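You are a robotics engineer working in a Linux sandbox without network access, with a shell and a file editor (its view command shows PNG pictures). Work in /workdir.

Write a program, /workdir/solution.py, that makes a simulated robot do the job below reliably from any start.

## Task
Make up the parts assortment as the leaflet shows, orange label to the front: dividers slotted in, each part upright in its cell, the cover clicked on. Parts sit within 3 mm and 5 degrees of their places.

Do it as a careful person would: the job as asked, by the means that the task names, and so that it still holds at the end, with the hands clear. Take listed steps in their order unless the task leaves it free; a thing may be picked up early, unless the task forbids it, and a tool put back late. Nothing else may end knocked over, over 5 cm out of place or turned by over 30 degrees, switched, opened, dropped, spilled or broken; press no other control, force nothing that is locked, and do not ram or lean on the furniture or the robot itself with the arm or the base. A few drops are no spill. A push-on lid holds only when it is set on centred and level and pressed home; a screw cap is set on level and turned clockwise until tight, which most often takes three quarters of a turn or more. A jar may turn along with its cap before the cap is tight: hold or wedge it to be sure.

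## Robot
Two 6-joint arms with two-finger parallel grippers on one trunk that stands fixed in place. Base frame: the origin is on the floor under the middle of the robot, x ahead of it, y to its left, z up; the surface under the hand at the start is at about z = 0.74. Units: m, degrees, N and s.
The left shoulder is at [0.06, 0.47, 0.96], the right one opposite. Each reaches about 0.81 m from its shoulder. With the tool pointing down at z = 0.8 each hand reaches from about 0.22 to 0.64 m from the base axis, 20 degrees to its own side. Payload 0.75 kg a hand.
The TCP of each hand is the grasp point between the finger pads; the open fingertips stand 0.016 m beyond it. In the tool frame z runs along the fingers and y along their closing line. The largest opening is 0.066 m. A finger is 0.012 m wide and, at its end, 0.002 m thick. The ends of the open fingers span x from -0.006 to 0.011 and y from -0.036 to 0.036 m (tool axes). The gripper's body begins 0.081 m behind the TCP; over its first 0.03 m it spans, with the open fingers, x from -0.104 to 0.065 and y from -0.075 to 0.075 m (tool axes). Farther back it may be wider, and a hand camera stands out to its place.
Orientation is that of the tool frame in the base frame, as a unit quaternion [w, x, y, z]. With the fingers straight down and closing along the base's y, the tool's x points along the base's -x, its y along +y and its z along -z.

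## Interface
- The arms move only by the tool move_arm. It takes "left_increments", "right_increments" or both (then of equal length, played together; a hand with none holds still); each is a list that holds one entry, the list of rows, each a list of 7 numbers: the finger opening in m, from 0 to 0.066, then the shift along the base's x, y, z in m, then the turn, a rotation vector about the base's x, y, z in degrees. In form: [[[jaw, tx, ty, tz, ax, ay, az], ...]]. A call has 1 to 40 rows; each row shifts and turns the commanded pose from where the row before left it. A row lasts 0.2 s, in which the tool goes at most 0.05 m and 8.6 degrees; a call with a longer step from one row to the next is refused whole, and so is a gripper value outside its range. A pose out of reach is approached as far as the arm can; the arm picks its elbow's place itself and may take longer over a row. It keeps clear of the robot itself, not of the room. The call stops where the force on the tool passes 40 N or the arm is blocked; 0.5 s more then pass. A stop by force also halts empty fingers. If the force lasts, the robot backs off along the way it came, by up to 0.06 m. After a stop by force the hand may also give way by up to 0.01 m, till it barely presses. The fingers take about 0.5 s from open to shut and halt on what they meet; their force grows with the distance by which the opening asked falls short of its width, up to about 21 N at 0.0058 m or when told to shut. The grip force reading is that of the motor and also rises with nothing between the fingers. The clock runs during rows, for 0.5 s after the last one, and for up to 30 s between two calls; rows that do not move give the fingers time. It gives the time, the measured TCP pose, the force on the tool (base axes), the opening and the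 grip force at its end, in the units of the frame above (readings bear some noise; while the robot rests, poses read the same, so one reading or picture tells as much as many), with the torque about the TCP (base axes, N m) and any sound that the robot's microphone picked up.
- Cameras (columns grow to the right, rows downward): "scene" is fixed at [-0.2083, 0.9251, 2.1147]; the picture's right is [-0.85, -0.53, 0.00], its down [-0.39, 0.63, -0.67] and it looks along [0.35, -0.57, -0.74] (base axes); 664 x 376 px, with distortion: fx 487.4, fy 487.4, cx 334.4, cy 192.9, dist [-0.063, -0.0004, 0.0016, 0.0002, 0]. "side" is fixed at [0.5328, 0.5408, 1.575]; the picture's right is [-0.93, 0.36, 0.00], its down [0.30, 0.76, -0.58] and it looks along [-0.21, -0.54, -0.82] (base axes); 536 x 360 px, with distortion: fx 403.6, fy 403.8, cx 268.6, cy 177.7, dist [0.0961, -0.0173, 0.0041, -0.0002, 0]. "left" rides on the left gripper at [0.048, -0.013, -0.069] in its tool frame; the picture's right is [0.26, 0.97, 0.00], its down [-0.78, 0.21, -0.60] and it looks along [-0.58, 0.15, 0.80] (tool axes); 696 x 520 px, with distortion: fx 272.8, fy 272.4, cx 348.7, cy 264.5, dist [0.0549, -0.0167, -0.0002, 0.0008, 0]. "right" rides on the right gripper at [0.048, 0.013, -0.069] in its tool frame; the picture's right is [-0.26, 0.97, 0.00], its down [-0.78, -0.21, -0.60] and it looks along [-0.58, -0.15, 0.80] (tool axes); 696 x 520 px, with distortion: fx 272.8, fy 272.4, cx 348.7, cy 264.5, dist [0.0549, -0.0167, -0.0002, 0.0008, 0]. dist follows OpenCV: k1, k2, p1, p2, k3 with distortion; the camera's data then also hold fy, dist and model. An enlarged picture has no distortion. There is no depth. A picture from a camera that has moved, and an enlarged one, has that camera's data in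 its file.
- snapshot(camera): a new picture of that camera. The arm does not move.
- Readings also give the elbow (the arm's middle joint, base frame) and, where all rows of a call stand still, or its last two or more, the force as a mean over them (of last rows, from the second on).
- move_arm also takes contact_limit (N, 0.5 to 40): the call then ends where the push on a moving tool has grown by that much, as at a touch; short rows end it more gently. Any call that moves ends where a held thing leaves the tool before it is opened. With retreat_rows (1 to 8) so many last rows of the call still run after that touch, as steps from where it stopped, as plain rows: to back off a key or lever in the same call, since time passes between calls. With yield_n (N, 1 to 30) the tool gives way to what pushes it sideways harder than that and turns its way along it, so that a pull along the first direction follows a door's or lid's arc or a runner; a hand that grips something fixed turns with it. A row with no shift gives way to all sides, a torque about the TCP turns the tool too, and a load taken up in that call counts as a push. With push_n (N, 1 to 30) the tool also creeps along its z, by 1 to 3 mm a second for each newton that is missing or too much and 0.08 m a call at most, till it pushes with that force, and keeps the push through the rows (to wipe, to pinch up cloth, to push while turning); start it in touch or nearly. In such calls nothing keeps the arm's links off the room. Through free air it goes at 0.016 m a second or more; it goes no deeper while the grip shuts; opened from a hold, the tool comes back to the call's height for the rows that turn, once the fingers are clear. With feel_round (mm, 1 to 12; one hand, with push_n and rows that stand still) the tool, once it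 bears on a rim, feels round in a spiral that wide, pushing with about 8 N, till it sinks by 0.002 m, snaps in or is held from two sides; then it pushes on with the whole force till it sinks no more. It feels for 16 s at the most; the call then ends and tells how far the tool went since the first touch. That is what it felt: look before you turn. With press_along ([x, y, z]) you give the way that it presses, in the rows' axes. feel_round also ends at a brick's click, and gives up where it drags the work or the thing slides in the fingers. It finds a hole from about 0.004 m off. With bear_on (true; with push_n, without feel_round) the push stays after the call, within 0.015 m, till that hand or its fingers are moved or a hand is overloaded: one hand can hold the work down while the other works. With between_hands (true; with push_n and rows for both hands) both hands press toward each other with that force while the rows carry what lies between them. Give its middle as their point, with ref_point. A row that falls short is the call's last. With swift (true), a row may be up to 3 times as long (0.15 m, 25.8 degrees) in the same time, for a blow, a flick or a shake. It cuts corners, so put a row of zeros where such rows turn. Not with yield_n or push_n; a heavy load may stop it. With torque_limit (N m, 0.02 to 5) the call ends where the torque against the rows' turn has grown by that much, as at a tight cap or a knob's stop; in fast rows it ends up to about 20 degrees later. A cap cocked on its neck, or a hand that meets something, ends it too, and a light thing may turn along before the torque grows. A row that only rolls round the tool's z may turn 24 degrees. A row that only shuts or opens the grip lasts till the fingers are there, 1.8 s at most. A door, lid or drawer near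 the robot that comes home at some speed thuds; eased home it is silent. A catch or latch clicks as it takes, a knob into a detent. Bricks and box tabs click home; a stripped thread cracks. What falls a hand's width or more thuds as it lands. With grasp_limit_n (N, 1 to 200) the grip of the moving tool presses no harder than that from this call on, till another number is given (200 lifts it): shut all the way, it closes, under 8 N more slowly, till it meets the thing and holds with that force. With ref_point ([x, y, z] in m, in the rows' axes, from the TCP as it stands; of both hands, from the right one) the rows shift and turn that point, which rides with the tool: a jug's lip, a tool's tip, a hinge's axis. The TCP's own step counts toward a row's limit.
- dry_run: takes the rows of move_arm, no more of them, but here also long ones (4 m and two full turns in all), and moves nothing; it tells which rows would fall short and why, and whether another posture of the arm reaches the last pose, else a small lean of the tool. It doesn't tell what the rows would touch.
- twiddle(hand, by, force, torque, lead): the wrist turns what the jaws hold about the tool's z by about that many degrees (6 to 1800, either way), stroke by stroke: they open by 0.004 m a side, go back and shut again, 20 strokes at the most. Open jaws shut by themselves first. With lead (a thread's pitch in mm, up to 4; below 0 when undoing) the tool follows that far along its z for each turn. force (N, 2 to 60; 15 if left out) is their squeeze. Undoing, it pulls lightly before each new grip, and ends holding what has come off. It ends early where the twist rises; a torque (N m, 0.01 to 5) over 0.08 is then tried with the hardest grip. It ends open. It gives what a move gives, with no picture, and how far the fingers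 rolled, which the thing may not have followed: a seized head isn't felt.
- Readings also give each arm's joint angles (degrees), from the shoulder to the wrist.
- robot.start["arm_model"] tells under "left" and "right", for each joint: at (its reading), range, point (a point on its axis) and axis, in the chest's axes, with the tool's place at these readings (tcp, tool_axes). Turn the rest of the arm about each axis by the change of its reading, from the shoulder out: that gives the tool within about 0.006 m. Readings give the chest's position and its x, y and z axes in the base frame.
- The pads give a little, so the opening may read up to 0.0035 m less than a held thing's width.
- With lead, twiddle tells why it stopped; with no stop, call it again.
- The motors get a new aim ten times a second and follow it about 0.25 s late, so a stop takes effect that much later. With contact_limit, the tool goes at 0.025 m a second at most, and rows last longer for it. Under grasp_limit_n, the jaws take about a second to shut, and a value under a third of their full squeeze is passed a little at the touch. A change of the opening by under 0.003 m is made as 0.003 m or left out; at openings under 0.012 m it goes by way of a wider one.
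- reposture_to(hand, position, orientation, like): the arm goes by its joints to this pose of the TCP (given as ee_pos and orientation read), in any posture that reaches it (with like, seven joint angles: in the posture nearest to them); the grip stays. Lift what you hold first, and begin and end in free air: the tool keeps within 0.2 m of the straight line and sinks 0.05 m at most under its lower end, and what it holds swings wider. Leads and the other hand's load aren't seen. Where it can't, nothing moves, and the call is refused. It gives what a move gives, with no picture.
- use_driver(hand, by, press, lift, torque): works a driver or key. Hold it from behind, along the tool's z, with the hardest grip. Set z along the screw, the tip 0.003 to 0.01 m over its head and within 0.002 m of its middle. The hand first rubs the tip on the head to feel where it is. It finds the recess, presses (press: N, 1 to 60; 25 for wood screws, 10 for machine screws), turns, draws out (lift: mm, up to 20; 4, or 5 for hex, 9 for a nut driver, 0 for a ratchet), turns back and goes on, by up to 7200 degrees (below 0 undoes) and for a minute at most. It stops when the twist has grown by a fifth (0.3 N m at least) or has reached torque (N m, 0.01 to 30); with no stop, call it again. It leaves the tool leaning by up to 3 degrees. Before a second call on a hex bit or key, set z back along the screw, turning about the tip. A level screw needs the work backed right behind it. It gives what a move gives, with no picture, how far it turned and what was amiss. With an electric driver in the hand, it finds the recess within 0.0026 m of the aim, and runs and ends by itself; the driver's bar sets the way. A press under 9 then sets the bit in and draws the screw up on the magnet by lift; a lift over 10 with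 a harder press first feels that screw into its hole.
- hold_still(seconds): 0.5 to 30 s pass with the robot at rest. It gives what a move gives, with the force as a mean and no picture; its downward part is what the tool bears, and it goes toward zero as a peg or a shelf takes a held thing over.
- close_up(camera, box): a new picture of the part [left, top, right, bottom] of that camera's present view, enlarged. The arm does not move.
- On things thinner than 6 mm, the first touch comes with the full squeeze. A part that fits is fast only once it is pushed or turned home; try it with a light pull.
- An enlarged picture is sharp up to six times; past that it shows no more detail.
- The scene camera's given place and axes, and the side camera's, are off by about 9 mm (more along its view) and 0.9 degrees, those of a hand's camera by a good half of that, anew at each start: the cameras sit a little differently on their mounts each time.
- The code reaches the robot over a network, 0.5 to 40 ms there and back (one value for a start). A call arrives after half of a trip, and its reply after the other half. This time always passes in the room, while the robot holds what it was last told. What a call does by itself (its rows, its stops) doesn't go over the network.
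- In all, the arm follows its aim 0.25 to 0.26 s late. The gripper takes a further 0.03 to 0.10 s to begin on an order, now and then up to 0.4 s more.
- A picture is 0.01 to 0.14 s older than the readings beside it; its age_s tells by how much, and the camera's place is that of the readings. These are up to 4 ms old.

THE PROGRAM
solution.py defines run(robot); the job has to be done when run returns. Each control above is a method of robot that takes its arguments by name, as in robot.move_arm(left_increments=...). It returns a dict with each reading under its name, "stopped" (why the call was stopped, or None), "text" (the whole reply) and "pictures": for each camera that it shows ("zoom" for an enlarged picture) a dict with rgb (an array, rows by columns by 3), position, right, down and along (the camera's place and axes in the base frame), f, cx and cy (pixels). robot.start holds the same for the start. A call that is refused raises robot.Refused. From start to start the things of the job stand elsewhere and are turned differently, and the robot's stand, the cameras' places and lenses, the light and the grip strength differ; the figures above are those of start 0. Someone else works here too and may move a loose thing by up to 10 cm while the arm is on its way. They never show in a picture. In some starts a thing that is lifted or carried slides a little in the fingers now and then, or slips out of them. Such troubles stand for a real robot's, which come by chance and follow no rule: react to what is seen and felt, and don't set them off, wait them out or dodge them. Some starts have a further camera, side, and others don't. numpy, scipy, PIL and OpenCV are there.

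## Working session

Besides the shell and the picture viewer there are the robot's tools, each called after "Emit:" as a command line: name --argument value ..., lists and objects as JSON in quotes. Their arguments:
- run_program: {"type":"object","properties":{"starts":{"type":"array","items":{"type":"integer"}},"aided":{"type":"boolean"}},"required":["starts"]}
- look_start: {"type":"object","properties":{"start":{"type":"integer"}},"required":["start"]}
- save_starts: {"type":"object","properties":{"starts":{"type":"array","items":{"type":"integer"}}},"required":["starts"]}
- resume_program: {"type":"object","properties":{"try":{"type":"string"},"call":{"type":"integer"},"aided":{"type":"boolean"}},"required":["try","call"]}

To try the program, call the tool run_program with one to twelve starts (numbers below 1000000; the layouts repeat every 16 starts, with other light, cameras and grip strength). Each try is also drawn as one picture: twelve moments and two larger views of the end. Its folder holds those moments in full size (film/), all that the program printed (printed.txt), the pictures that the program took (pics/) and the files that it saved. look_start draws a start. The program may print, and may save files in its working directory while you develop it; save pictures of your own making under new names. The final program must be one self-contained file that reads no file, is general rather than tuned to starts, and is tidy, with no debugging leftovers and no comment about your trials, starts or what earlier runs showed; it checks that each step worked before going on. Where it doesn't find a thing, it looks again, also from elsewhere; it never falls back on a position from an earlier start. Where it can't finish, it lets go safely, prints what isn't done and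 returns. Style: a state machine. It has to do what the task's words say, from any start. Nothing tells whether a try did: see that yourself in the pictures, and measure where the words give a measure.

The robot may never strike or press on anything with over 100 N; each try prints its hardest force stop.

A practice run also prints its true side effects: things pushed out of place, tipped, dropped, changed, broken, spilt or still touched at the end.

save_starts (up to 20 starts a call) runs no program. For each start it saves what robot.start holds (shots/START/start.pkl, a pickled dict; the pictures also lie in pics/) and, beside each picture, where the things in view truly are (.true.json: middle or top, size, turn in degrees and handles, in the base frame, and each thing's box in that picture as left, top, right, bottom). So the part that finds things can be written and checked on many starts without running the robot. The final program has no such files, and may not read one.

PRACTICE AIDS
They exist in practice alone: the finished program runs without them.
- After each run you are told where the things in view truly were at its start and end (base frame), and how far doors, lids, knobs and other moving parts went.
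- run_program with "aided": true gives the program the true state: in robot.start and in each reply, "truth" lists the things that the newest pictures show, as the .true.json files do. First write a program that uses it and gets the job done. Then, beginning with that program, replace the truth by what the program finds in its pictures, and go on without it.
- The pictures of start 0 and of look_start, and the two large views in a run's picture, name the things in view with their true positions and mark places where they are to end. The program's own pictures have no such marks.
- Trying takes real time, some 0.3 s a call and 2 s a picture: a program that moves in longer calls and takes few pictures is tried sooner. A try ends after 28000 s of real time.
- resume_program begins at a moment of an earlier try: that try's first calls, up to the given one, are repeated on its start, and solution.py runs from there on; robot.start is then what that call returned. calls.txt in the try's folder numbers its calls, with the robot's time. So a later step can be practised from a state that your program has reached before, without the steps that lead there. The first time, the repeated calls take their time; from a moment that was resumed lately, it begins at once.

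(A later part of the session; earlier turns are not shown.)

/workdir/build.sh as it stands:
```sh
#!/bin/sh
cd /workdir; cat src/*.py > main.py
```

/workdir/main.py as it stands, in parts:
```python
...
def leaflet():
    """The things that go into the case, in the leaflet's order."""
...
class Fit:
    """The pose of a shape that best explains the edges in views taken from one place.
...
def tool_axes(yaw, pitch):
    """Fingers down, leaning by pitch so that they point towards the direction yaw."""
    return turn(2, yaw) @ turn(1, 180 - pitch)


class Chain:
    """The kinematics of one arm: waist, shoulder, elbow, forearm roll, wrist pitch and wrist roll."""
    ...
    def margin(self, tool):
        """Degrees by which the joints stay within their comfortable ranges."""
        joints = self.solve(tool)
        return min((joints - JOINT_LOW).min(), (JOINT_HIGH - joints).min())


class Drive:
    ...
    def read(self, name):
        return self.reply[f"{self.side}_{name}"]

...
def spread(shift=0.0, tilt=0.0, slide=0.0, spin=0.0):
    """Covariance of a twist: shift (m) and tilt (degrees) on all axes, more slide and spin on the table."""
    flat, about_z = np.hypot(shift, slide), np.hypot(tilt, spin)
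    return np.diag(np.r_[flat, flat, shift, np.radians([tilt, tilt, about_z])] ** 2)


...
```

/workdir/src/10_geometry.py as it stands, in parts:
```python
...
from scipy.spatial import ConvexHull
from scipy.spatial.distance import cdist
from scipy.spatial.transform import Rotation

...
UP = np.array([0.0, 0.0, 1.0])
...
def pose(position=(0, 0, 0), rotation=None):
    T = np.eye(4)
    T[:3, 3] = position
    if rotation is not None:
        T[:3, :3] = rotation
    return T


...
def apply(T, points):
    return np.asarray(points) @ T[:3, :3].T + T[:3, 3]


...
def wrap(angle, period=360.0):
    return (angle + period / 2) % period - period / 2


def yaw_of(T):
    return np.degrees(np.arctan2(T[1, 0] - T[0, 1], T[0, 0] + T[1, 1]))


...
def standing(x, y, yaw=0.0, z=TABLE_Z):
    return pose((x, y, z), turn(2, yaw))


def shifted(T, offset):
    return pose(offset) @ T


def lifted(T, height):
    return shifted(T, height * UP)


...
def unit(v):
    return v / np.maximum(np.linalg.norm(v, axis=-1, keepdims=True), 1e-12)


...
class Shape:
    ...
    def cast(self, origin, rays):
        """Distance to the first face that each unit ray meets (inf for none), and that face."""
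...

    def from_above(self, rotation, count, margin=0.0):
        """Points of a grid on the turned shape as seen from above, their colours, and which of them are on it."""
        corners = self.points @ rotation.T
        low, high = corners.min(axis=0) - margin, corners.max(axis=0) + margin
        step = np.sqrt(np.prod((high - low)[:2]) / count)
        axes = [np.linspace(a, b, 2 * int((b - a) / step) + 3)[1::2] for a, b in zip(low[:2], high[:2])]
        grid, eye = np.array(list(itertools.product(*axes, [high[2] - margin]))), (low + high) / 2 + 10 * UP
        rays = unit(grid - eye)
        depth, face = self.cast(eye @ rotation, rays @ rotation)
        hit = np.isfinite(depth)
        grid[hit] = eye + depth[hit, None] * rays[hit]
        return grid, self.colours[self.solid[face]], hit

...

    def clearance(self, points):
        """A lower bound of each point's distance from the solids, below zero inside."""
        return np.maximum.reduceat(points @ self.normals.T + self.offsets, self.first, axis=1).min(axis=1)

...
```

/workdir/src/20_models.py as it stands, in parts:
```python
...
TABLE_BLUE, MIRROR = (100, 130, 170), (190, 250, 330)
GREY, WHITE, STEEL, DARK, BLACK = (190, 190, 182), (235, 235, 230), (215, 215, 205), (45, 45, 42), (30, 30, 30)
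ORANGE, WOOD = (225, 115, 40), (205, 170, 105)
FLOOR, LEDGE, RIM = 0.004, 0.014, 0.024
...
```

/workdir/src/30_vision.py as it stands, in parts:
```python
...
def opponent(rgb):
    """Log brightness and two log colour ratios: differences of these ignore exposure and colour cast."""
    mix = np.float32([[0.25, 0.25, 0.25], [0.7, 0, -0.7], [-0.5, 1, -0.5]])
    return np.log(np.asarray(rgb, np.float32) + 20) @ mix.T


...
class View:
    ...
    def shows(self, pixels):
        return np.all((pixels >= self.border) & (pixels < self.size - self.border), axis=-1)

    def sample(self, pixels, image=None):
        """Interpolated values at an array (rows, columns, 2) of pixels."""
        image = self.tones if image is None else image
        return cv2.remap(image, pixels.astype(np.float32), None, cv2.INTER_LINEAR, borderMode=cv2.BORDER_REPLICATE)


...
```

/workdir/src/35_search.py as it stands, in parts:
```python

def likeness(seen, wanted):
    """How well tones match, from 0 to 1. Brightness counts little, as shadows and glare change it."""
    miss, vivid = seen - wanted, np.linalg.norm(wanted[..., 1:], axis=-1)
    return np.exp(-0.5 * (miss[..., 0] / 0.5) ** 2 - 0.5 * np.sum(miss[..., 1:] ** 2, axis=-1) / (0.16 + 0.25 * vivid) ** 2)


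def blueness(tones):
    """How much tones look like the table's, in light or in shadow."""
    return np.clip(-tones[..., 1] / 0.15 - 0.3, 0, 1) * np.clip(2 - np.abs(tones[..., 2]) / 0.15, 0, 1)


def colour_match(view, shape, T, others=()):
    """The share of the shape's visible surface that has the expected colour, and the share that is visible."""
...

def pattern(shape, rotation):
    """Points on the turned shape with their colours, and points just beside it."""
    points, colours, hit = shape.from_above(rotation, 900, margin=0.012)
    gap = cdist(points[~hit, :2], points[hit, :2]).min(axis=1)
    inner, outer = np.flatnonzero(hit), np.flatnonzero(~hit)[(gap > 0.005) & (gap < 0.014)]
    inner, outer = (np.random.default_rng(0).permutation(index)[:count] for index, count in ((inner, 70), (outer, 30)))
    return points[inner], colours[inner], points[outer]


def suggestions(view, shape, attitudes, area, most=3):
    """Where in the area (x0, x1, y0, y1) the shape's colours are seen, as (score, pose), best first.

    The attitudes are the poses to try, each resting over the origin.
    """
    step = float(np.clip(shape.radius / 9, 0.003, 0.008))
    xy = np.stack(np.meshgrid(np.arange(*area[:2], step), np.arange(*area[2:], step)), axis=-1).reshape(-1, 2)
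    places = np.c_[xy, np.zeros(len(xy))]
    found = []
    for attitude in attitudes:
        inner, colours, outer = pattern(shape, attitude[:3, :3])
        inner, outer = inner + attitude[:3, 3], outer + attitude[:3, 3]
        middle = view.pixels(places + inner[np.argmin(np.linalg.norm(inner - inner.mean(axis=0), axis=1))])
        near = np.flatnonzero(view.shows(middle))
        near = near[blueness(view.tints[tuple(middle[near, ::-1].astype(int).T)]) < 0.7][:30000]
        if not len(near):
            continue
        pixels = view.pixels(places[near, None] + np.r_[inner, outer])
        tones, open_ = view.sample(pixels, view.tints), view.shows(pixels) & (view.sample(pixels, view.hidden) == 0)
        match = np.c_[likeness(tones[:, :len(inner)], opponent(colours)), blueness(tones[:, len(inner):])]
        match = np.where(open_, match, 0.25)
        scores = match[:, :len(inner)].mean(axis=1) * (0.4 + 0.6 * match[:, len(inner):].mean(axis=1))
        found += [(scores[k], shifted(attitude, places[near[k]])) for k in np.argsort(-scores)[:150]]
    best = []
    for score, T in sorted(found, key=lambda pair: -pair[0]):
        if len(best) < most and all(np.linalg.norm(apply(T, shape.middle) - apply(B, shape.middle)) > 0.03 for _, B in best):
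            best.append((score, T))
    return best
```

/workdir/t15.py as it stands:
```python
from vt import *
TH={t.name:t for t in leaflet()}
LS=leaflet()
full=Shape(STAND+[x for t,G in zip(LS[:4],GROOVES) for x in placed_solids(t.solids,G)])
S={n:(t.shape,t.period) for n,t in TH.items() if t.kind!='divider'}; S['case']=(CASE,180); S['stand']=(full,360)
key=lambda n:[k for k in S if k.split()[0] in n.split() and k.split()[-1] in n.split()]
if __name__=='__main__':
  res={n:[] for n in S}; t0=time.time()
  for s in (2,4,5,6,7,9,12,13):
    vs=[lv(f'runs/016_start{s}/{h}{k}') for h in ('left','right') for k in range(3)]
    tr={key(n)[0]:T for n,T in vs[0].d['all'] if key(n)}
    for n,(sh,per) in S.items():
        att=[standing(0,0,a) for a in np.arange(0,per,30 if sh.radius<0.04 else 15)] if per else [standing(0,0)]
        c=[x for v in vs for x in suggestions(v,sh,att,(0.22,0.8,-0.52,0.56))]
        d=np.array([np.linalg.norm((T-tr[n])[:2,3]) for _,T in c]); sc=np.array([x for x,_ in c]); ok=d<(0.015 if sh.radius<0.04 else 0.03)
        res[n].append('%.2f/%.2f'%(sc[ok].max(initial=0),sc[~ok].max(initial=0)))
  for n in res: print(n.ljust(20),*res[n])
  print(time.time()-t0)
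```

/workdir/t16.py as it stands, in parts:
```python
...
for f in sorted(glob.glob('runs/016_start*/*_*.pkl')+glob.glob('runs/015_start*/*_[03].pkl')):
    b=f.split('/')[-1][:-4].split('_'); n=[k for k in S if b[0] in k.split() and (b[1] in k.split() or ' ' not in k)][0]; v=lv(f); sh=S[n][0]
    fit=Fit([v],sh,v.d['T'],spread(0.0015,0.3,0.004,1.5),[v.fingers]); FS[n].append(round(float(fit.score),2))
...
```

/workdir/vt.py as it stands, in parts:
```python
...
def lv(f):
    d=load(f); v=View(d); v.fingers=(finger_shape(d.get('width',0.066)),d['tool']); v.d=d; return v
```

```bash
cd /workdir; sed -i "s/b=f.split('\/')\[-1\]\[:-4\].split('_');/b=f.split('\/')[-1][:-4].replace('fluted','black').split('_');/" t16.py; python3 t16.py
```

```text
black knob         (30, 30, 30)     side 11 [17 20 27] [ 2.79 -0.17 -0.03] [0.05 0.04 0.  ]
black knob         (30, 30, 30)     top  11 [41 40 41] [ 3.08 -0.   -0.01] [0.08 0.02 0.  ]
black knob         (165, 155, 140)  top  10 [175 171 164] [3.93 0.04 0.01] [0.11 0.06 0.01]
copper choke       (45, 45, 42)     side 5 [31 35 40] [ 3.01 -0.11 -0.02] [0.05 0.03 0.  ]
copper choke       (100, 95, 90)    top  10 [102 103 104] [ 3.61 -0.01  0.  ] [0.03 0.01 0.  ]
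copper choke       (170, 85, 45)    side 10 [67 38 22] [ 3.07  0.5  -0.04] [0.08 0.04 0.01]
copper choke       (225, 125, 40)   top  10 [197 108  41] [3.59 0.89 0.11] [0.18 0.17 0.04]
cover              (175, 180, 175)  side 12 [ 87  95 105] [ 3.56 -0.11 -0.01] [0.14 0.05 0.01]
cover              (175, 180, 175)  top  12 [160 169 177] [ 3.93 -0.06  0.01] [0.09 0.04 0.01]
cream rheostat     (190, 190, 190)  side 1 [120 118 114] [3.69 0.03 0.01] [0. 0. 0.]
cream rheostat     (210, 160, 40)   side 1 [197 156  37] [3.65 0.93 0.45] [0. 0. 0.]
cream rheostat     (210, 160, 40)   top  6 [196 181 110] [3.89 0.36 0.18] [0.21 0.3  0.1 ]
cream rheostat     (255, 245, 205)  side 11 [139 140 131] [3.79 0.04 0.03] [0.13 0.07 0.02]
cream rheostat     (255, 245, 205)  top  11 [234 241 235] [ 4.16 -0.    0.02] [0.05 0.08 0.02]
gold heat sink     (150, 100, 20)   side 7 [79 75 34] [3.28 0.42 0.26] [0.05 0.1  0.05]
gold heat sink     (150, 100, 20)   top  6 [110  75  17] [3.26 0.88 0.32] [0.32 0.13 0.08]
gold heat sink     (150, 110, 40)   side 10 [63 42 16] [3.03 0.59 0.13] [0.12 0.1  0.07]
gold heat sink     (250, 205, 60)   top  10 [199 168  47] [3.71 0.83 0.44] [0.15 0.13 0.04]
green lamp         (30, 30, 30)     side 10 [17 23 32] [ 2.83 -0.24 -0.02] [0.17 0.06 0.  ]
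green lamp         (35, 190, 60)    side 11 [ 26 107  55] [ 3.24 -0.35  0.77] [0.13 0.02 0.14]
green lamp         (35, 190, 60)    top  11 [ 36 195  69] [ 3.47 -0.33  1.11] [0.04 0.06 0.05]
green lamp         (190, 250, 330)  side 8 [ 74  94 121] [ 3.56 -0.29 -0.01] [0.03 0.02 0.01]
green lamp         (215, 215, 205)  top  10 [190 201 206] [ 4.04 -0.05  0.01] [0.1  0.03 0.01]
pink capacitor     (45, 45, 42)     top  11 [65 65 63] [3.33 0.02 0.01] [0.13 0.03 0.  ]
pink capacitor     (215, 215, 205)  top  10 [215 223 229] [ 4.12 -0.04  0.  ] [0.06 0.04 0.01]
pink capacitor     (240, 90, 150)   side 11 [119  53  89] [ 3.48  0.17 -0.53] [0.17 0.07 0.07]
pink capacitor     (240, 90, 150)   top  11 [233 111 166] [ 3.91  0.22 -0.51] [0.03 0.07 0.08]
red spool          (30, 30, 30)     side 3 [21 25 32] [ 2.86 -0.17 -0.03] [0.04 0.01 0.  ]
red spool          (30, 30, 30)     top  11 [59 54 54] [ 3.25  0.04 -0.03] [0.19 0.03 0.01]
red spool          (45, 45, 42)     top  9 [61 59 57] [ 3.27  0.04 -0.  ] [0.17 0.02 0.01]
red spool          (220, 30, 30)    side 10 [122  21  22] [ 3.1   0.85 -0.64] [0.1  0.11 0.04]
red spool          (220, 45, 35)    side 8 [112  23  27] [ 3.13  0.72 -0.6 ] [0.07 0.28 0.2 ]
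red spool          (220, 45, 35)    top  11 [216  64  57] [ 3.56  0.79 -0.48] [0.19 0.3  0.15]
silver capacitor   (45, 45, 42)     top  9 [62 62 60] [3.3  0.02 0.01] [0.13 0.02 0.  ]
silver capacitor   (190, 250, 330)  side 9 [ 75  98 132] [ 3.59 -0.33 -0.02] [0.08 0.03 0.  ]
silver capacitor   (215, 215, 205)  top  9 [192 198 205] [ 4.04 -0.04  0.  ] [0.09 0.03 0.01]
stand              (205, 170, 105)  side 2 [79 68 55] [3.35 0.19 0.02] [0.13 0.06 0.02]
stand              (205, 170, 105)  top  11 [191 171 122] [3.89 0.28 0.1 ] [0.06 0.06 0.02]
stand              (225, 115, 40)   side 11 [111  55  23] [ 3.24  0.78 -0.  ] [0.12 0.11 0.04]
stand              (225, 115, 40)   top  10 [207 155  84] [3.81 0.55 0.13] [0.11 0.2  0.04]
stand              (235, 235, 230)  side 10 [125 126 126] [ 3.74 -0.01  0.01] [0.06 0.04 0.01]
stand              (235, 235, 230)  top  11 [208 228 249] [ 4.13 -0.11  0.  ] [0.07 0.04 0.01]
yellow transformer (60, 70, 90)     side 8 [40 50 67] [ 3.2  -0.26 -0.02] [0.14 0.04 0.01]
yellow transformer (130, 120, 110)  top  8 [127 129 131] [ 3.75 -0.02 -0.  ] [0.1  0.04 0.01]
yellow transformer (250, 215, 40)   side 9 [130 115  56] [3.56 0.47 0.23] [0.14 0.14 0.07]
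yellow transformer (250, 215, 40)   top  9 [255 237  71] [3.92 0.77 0.48] [0.1  0.4  0.22]
pink capacitor [0.82, 0.92, 0.94, 0.94, 0.94, 0.94, 0.95, 0.95, 0.96, 0.98, 0.98]
silver capacitor [0.0, 0.74, 0.85, 0.92, 0.92, 0.93, 0.94, 0.95, 0.95, 0.95]
copper choke [0.86, 0.86, 0.9, 0.94, 0.95, 0.95, 0.95, 0.96, 0.96, 0.97]
cover [0.77, 0.77, 0.77, 0.78, 0.83, 0.84, 0.9, 0.91, 0.94, 0.94, 0.96, 0.98]
black knob [0.61, 0.63, 0.65, 0.65, 0.66, 0.68, 0.69, 0.69, 0.7, 0.7, 0.76]
green lamp [0.86, 0.9, 0.91, 0.92, 0.93, 0.93, 0.94, 0.95, 0.95, 0.96, 0.96]
cream rheostat [0.73, 0.74, 0.76, 0.8, 0.8, 0.81, 0.82, 0.83, 0.84, 0.85, 0.85]
gold heat sink [0.86, 0.86, 0.87, 0.89, 0.92, 0.92, 0.93, 0.94, 0.95, 0.95]
red spool [0.69, 0.79, 0.81, 0.84, 0.85, 0.85, 0.87, 0.89, 0.9, 0.9, 0.91]
stand [0.79, 0.8, 0.85, 0.88, 0.88, 0.89, 0.9, 0.9, 0.93, 0.93, 0.94]
yellow transformer [0.0, 0.86, 0.88, 0.92, 0.93, 0.93, 0.94, 0.94, 0.95, 0.95]
```

```bash
cd /workdir; python3 - <<'E'
s=open('src/20_models.py').read()
s=s.replace("(190, 190, 182), (235, 235, 230), (215, 215, 205), (45, 45, 42), (30, 30, 30)","(190, 192, 192), (225, 230, 235), (205, 210, 215), (60, 60, 58), (38, 38, 40)")
s=s.replace("(225, 115, 40), (205, 170, 105)","(220, 120, 50), (195, 170, 118)").replace("(190, 250, 330)","(170, 225, 300)")
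for a,b in [("(150, 110, 40)","(126, 88, 34)"),("(250, 205, 60)","(205, 170, 48)"),("(150, 100, 20)","(120, 85, 25)"),("(250, 215, 40)","(250, 225, 70)"),("(60, 70, 90)","(80, 100, 130)"),("(130, 120, 110)","(127, 128, 130)"),("(220, 30, 30)","(235, 42, 42)"),("(220, 45, 35)","(218, 55, 50)"),("(240, 90, 150)","(235, 105, 165)"),("(170, 85, 45)","(134, 76, 44)"),("(225, 125, 40)","(200, 110, 42)"),("(100, 95, 90)","(102, 102, 102)"),("(35, 190, 60)","(40, 198, 75)"),("(255, 245, 205)","(245, 245, 228)"),("(165, 155, 140)","(172, 168, 160)"),("(175, 180, 175)","(165, 172, 178)"),("(210, 160, 40)","(205, 170, 60)")]:
    assert a in s,a; s=s.replace(a,b)
open('src/20_models.py','w').write(s)
s=open('src/10_geometry.py').read()
a=s.index('    def from_above'); b=s.index('    def clearance')
s=s[:a]+'''    def from_above(self, rotation, step, margin=0.0):
        """A grid round the turned shape's middle: its uppermost points (NaN beside the shape) and their colours."""
        middle = rotation @ self.middle
        reach = np.abs(self.points @ rotation.T - middle).max(axis=0) + margin
        axes = [step * np.arange(-int(r / step), int(r / step) + 1) for r in reach[:2]]
        grid, eye = middle + np.stack(np.meshgrid(*axes, 0, indexing="ij"), axis=-1)[:, :, 0], middle + 10 * UP
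        rays = unit(grid - eye).reshape(-1, 3)
        depth, face = self.cast(eye @ rotation, rays @ rotation)
        points = eye + np.where(np.isfinite(depth), depth, np.nan)[:, None] * rays
        return points.reshape(grid.shape), self.colours[self.solid[face]].reshape(grid.shape)

    @functools.cached_property
    def cloud(self):
        """Points on the edges and upper faces, for collision tests."""
        start, end = self.points[self.edges].transpose(1, 0, 2)
        counts = (np.linalg.norm(end - start, axis=1) / 0.003).astype(int) + 2
        top = self.from_above(np.eye(3), 0.005)[0]
        points = np.concatenate([np.linspace(*line) for line in zip(start, end, counts)] + [top[np.isfinite(top[..., 0])]])
        return points[np.unique(np.rint(points / 0.003), axis=0, return_index=True)[1]]

'''+s[b:]
s=s.replace("from scipy.spatial.distance import cdist\n","")
open('src/10_geometry.py','w').write(s)
s=open('src/35_search.py').read()
s=s[:s.index('def pattern')]+'''def suggestions(view, shape, attitudes, area, most=3):
    """Where in the area (x0, x1, y0, y1) the shape's colours are seen with the table round them.

    The attitudes are the poses to try. Returns pairs of a score and a pose, the best first.
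    """
    step = 0.003 if shape.radius < 0.06 else 0.005
    xy = np.stack(np.meshgrid(np.arange(*area[:2], step), np.arange(*area[2:], step), indexing="ij"), axis=-1)

    @functools.cache
    def matches(height, colour):
        """A map, seen from above, of how well the picture matches a colour at this height."""
        pixels = view.pixels(np.dstack([xy, np.full(xy.shape[:2], height)]))
        tones, shown = view.sample(pixels, view.tints), view.shows(pixels) & (view.sample(pixels, view.hidden) == 0)
        return np.where(shown, likeness(tones, opponent(colour)) if colour else blueness(tones), 0.25).astype(np.float32)

    def mean_over(mask, height, colour=None):
        return cv2.filter2D(matches(height, colour), -1, np.float32(mask / mask.sum()), borderType=cv2.BORDER_CONSTANT)

    found = []
    for attitude in attitudes:
        points, colours = shape.from_above(attitude[:3, :3], step, margin=0.014)
        on = np.isfinite(points[..., 2])
        height, gap = round(attitude[2, 3] + np.median(points[on, 2]), 3), ndimage.distance_transform_edt(~on) * step
        patches = [(on & (colours == colour).all(axis=2), tuple(colour)) for colour in np.unique(colours[on], axis=0)]
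        score = np.prod([(0.05 + mean_over(mask, height, colour)) ** (mask.sum() / on.sum()) for mask, colour in patches], axis=0)
        score *= 0.3 + 0.7 * mean_over((gap > 0.004) & (gap < 0.013), height)
        peaks = np.argwhere((score == ndimage.maximum_filter(score, 9)) & (score > 0.25))
        middle = apply(attitude, shape.middle)[:2]
        found += [(score[i, j], shifted(attitude, np.r_[xy[i, j] - middle, 0])) for i, j in peaks]
    best = []
    for score, T in sorted(found, key=lambda pair: -pair[0]):
        if len(best) < most and all(np.linalg.norm(apply(T, shape.middle) - apply(B, shape.middle)) > 0.03 for _, B in best):
            best.append((score, T))
    return best
'''
a=s.index('def likeness'); b=s.index('def blueness')
s=s[:a]+'''def likeness(seen, wanted):
    """How well tones match, from 0 to 1. Hue counts most, as shadow and glare change brightness and saturation."""
    miss, vivid = seen - wanted, np.linalg.norm(wanted[..., 1:], axis=-1)
    paler = np.sum(miss[..., 1:] * unit(wanted[..., 1:]), axis=-1) ** 2
    hue = np.sum(miss[..., 1:] ** 2, axis=-1) - paler
    return np.exp(-0.5 * (miss[..., 0] ** 2 / 0.4 ** 2 + paler / (0.15 + 0.4 * vivid) ** 2 + hue / (0.15 + 0.05 * vivid) ** 2))


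'''+s[b:]
open('src/35_search.py','w').write(s)
E
sh build.sh; python3 t15.py
```

```text
yellow transformer   0.59/0.34 0.56/0.32 0.79/0.32 0.35/0.38 0.65/0.34 0.67/0.43 0.39/0.36 0.59/0.32
red spool            0.48/0.26 0.63/0.25 0.74/0.00 0.63/0.42 0.72/0.41 0.79/0.28 0.58/0.43 0.59/0.43
silver capacitor     0.82/0.48 0.88/0.52 0.85/0.51 0.73/0.52 0.66/0.50 0.85/0.50 0.79/0.51 0.82/0.49
pink capacitor       0.71/0.64 0.63/0.67 0.54/0.67 0.62/0.61 0.57/0.57 0.40/0.66 0.61/0.64 0.61/0.65
copper choke         0.48/0.37 0.72/0.36 0.72/0.35 0.56/0.33 0.62/0.34 0.53/0.34 0.60/0.34 0.64/0.34
green lamp           0.62/0.00 0.65/0.00 0.60/0.00 0.60/0.00 0.68/0.00 0.62/0.00 0.58/0.00 0.57/0.00
gold heat sink       0.58/0.42 0.00/0.52 0.40/0.52 0.35/0.44 0.60/0.57 0.67/0.59 0.39/0.45 0.35/0.55
cream rheostat       0.74/0.67 0.88/0.52 0.69/0.54 0.58/0.52 0.78/0.53 0.85/0.56 0.58/0.60 0.88/0.53
black knob           0.54/0.40 0.60/0.40 0.59/0.42 0.56/0.40 0.53/0.48 0.46/0.42 0.53/0.41 0.56/0.44
cover                0.82/0.81 0.79/0.85 0.77/0.77 0.82/0.82 0.90/0.82 0.77/0.82 0.00/0.81 0.91/0.80
case                 0.68/0.56 0.65/0.51 0.64/0.53 0.63/0.50 0.65/0.51 0.71/0.48 0.66/0.54 0.75/0.52
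stand                0.68/0.40 0.59/0.41 0.54/0.41 0.57/0.34 0.45/0.42 0.63/0.34 0.61/0.48 0.57/0.49
42.41089725494385
```

```bash
cd /workdir; python3 - <<'E'
s=open('src/35_search.py').read()
s=s.replace('''        score = np.prod([(0.05 + mean_over(mask, height, colour)) ** (mask.sum() / on.sum()) for mask, colour in patches], axis=0)
''','''        logs = [np.log(0.05 + mean_over(mask, height, colour)) for mask, colour in patches]
        score = np.exp(np.average(logs, axis=0, weights=[np.sqrt(mask.sum()) for mask, _ in patches]))
''')
open('src/35_search.py','w').write(s)
E
sh build.sh; export OMP_NUM_THREADS=1 OPENBLAS_NUM_THREADS=1; python3 t15.py > my/o1.txt &
cat > t17.py <<'E'
from t15 import *
import collections
rng=np.random.default_rng(0); tr=collections.defaultdict(list); fa=collections.defaultdict(list); t0=time.time()
for f in sorted(glob.glob('runs/016_start[2469]/*_*.pkl')+glob.glob('runs/016_start12/*_*.pkl')):
    b=f.split('/')[-1][:-4].replace('fluted','black').split('_'); n=[k for k in S if b[0] in k.split() and (b[1] in k.split() or ' ' not in k)][0]; v=lv(f)
    if n=='stand': continue
    for m,(sh,per) in S.items():
        if m in('case','stand'): continue
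        G=shifted(v.d['T'],np.r_[rng.normal(0,.003,2),0]); a0=rng.uniform(0,30)
        fits=[Fit([v],sh,standing(G[0,3],G[1,3],a),spread(0.0015,0.3,0.005,10 if per else 0),[v.fingers]) for a in (np.arange(a0,180,30) if per else [0])]
        fit=max(fits,key=lambda x:x.score); c,vis=colour_match(v,sh,fit.T,[v.fingers])
        if m==n: tr[m].append('%.2f,%.2f,%d'%(fit.score,c,wrap(yaw_of(fit.T)-yaw_of(v.d['T']),180) if per else 0)+('' if vis>0.9 else '(v%.1f)'%vis))
        else: fa[m].append((round(float(fit.score*c),2),round(float(fit.score),2),round(float(c),2),n.split()[0]))
for m in tr: print(m.ljust(18),*tr[m],sorted(fa[m])[-2:])
print(time.time()-t0)
E
python3 t17.py; wait; cat my/o1.txt
```

```text
pink capacitor     0.94,0.79,0 0.94,0.84,0 0.96,0.85,0 0.98,0.82,0 0.94,0.87,0 [(0.21, 0.42, 0.5, 'silver'), (0.3, 0.54, 0.54, 'silver')]
silver capacitor   0.90,0.89,0 0.92,0.87,0 0.92,0.92,0 0.91,0.94,0 0.94,0.90,0 [(0.21, 0.41, 0.52, 'pink'), (0.35, 0.55, 0.64, 'red')]
copper choke       0.86,0.73,0 0.90,0.86,0 0.96,0.82,0 0.87,0.76,0 0.94,0.87,0 [(0.16, 0.59, 0.28, 'pink'), (0.18, 0.54, 0.33, 'pink')]
cover              0.84,0.81,0 0.77,0.96,0 0.96,0.94,0 0.84,0.88,0 0.88,0.96,0 [(0.26, 0.89, 0.29, 'black'), (0.44, 0.79, 0.55, 'yellow')]
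black knob         0.71,0.63,0 0.58,0.76,0(v0.4) 0.76,0.73,0 0.70,0.65,0 0.70,0.80,0 [(0.08, 0.39, 0.21, 'copper'), (0.24, 0.62, 0.38, 'red')]
green lamp         0.91,0.73,0 0.93,0.79,0 0.95,0.75,0 0.91,0.57,0 0.96,0.76,0 [(0.09, 0.49, 0.18, 'silver'), (0.27, 0.46, 0.59, 'black')]
cream rheostat     0.82,0.91,0(v0.7) 0.75,0.65,0 0.84,0.89,0 0.75,0.45,0 0.86,0.91,0 [(0.09, 0.2, 0.43, 'yellow'), (0.11, 0.33, 0.33, 'silver')]
gold heat sink     0.85,0.63,0 0.90,0.62,0 0.93,0.60,0 0.90,0.61,0 0.95,0.63,0 [(0.05, 0.55, 0.09, 'red'), (0.19, 0.54, 0.34, 'yellow')]
red spool          0.82,0.79,0 0.69,0.55,0(v0.2) 0.89,0.88,0 0.92,0.84,0 0.90,0.85,0 [(0.06, 0.33, 0.19, 'copper'), (0.06, 0.34, 0.17, 'copper')]
yellow transformer 0.86,0.58,0 0.94,0.62,0 0.95,0.59,0 0.90,0.69,0(v0.2) 0.95,0.81,0 [(0.14, 0.4, 0.36, 'gold'), (0.19, 0.53, 0.35, 'gold')]
244.5228214263916
yellow transformer   0.61/0.33 0.59/0.36 0.74/0.36 0.40/0.35 0.59/0.36 0.63/0.38 0.40/0.37 0.53/0.36
red spool            0.31/0.31 0.44/0.28 0.67/0.28 0.48/0.29 0.59/0.33 0.66/0.32 0.42/0.30 0.47/0.30
silver capacitor     0.82/0.48 0.87/0.52 0.84/0.51 0.71/0.51 0.64/0.50 0.84/0.50 0.77/0.51 0.81/0.48
pink capacitor       0.73/0.58 0.64/0.61 0.54/0.62 0.60/0.52 0.61/0.47 0.42/0.61 0.62/0.57 0.61/0.60
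copper choke         0.45/0.39 0.67/0.38 0.60/0.37 0.55/0.36 0.57/0.38 0.50/0.37 0.57/0.37 0.57/0.36
green lamp           0.46/0.37 0.00/0.52 0.50/0.37 0.48/0.26 0.58/0.47 0.53/0.40 0.47/0.27 0.46/0.27
gold heat sink       0.58/0.42 0.51/0.46 0.42/0.51 0.36/0.44 0.61/0.58 0.67/0.59 0.40/0.44 0.34/0.54
cream rheostat       0.67/0.60 0.74/0.60 0.57/0.50 0.54/0.47 0.66/0.45 0.72/0.45 0.52/0.52 0.74/0.43
black knob           0.57/0.42 0.63/0.42 0.62/0.43 0.59/0.40 0.56/0.48 0.47/0.43 0.56/0.41 0.60/0.45
cover                0.82/0.81 0.79/0.85 0.77/0.77 0.82/0.82 0.90/0.82 0.77/0.82 0.00/0.81 0.91/0.80
case                 0.68/0.56 0.65/0.51 0.64/0.53 0.63/0.50 0.65/0.51 0.71/0.48 0.66/0.54 0.75/0.52
stand                0.61/0.39 0.58/0.38 0.47/0.34 0.49/0.33 0.41/0.39 0.57/0.37 0.56/0.42 0.52/0.44
42.237637758255005
```

```bash
cd /workdir; python3 - <<'E'
s=open('src/35_search.py').read()
s=s.replace("weights=[np.sqrt(mask.sum()) for mask, _ in patches]","weights=[mask.sum() for mask, _ in patches]")
open('src/35_search.py','w').write(s)
E
sh build.sh
cat > t18.py <<'E'
from vt import *
ch={'l':Chain((0.06,0.47,0.96)),'r':Chain((0.06,-0.47,0.96))}; LS=leaflet(); PAD=np.array([.002,0,.008])
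def need(c,t,C):
    T=C@t.seat; p0=apply(T,[0,0,t.height])
    for p in range(0,46,3):
        for a in [y+k for y in t.grips for k in (0,180)]:
            R=tool_axes(yaw_of(T)+a,p); X=pose(p0-R@PAD,R)
            if min(c.margin(X),c.margin(lifted(X,0.07)))>6: return p
    return 99
print('rows x, cols y: right(white,orange,cover) left(worst part)')
for x in (0.34,0.36,0.38,0.40,0.42,0.44):
    print(x,end=' ')
    for y in (-0.06,-0.04,-0.02,0,0.02,0.04,0.06):
        C=standing(x,y,-90); print('| %2d %2d %2d L%2d'%(max(need(ch['r'],t,C) for t in LS[:2]),max(need(ch['r'],t,C) for t in LS[2:4]),need(ch['r'],LS[-1],C),max(need(ch['l'],t,C) for t in LS[4:13])),end=' ')
    print()
E
python3 t18.py
```

```text
rows x, cols y: right(white,orange,cover) left(worst part)
0.34 |  0  0  0 L39 |  0  0  0 L30 |  0  0  0 L24 |  0  0  0 L15 |  0  9  0 L 9 |  9 30  3 L 6 | 15 99  9 L 0 
0.36 |  0  0  0 L99 |  0  0  0 L39 |  0  0  0 L27 |  0  3  0 L21 |  6 15  0 L15 | 12 99  6 L 9 | 18 99 12 L 3 
0.38 |  0  0  0 L99 |  0  0  0 L99 |  0  0  0 L36 |  3  9  0 L27 |  9 24  3 L21 | 15 99  9 L15 | 24 99 15 L 9 
0.4 |  0  0  0 L99 |  0  0  0 L99 |  3  6  0 L99 |  9 18  0 L36 | 15 99  9 L27 | 21 99 12 L18 | 30 99 18 L12 
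0.42 |  0  0  0 L99 |  0  6  0 L99 |  9 12  0 L99 | 15 24  6 L99 | 21 99 12 L36 | 27 99 18 L27 | 39 99 24 L18 
0.44 |  0  3  0 L99 |  9  9  0 L99 | 15 21  6 L99 | 21 36 12 L99 | 27 99 15 L99 | 39 99 21 L36 | 99 99 27 L27 
```

```bash
cd /workdir; ls runs/016_start2 | grep -v pkl; ls runs/016_start2/film | head -20; head -c 600 runs/016_start2/calls.txt; ls runs/016_start2/pics | head -5; du -sh runs; df -h . | tail -1
```

```text
calls.txt
film
film.png
log.txt
pics
printed.txt
solution.py
00_0s.png
01_6s.png
02_21s.png
03_27s.png
04_38s.png
05_46s.png
06_58s.png
07_64s.png
08_70s.png
09_78s.png
10_92s.png
11_92s.png
1 0.8 s reposture_to
2 1.5 s reposture_to
3 5.7 s move_arm
4 9.7 s move_arm
5 14.8 s move_arm
6 14.8 s snapshot
7 14.8 s close_up
8 18.6 s move_arm
9 18.6 s snapshot
10 21.2 s move_arm
11 21.2 s snapshot
12 24.6 s move_arm
13 24.6 s snapshot
14 27.3 s move_arm
15 27.3 s snapshot
16 30.9 s move_arm
17 30.9 s snapshot
18 37.5 s move_arm
19 42.0 s move_arm
20 42.0 s snapshot
21 42.1 s close_up
22 45.9 s move_arm
23 45.9 s snapshot
24 48.5 s move_arm
25 48.5 s snapshot
26 51.9 s move_arm
27 51.9 s snapshot
28 54.6 s move_arm
29 54.6 s snapshot
30 58.2 s move_arm
31 58.2 s snapshot
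32 63.6 s move_a000_left.json
000_left.png
000_right.json
000_right.png
000_scene.json
1.2G	runs
/dev/vda        252G  2.7G   79G   4% /
```

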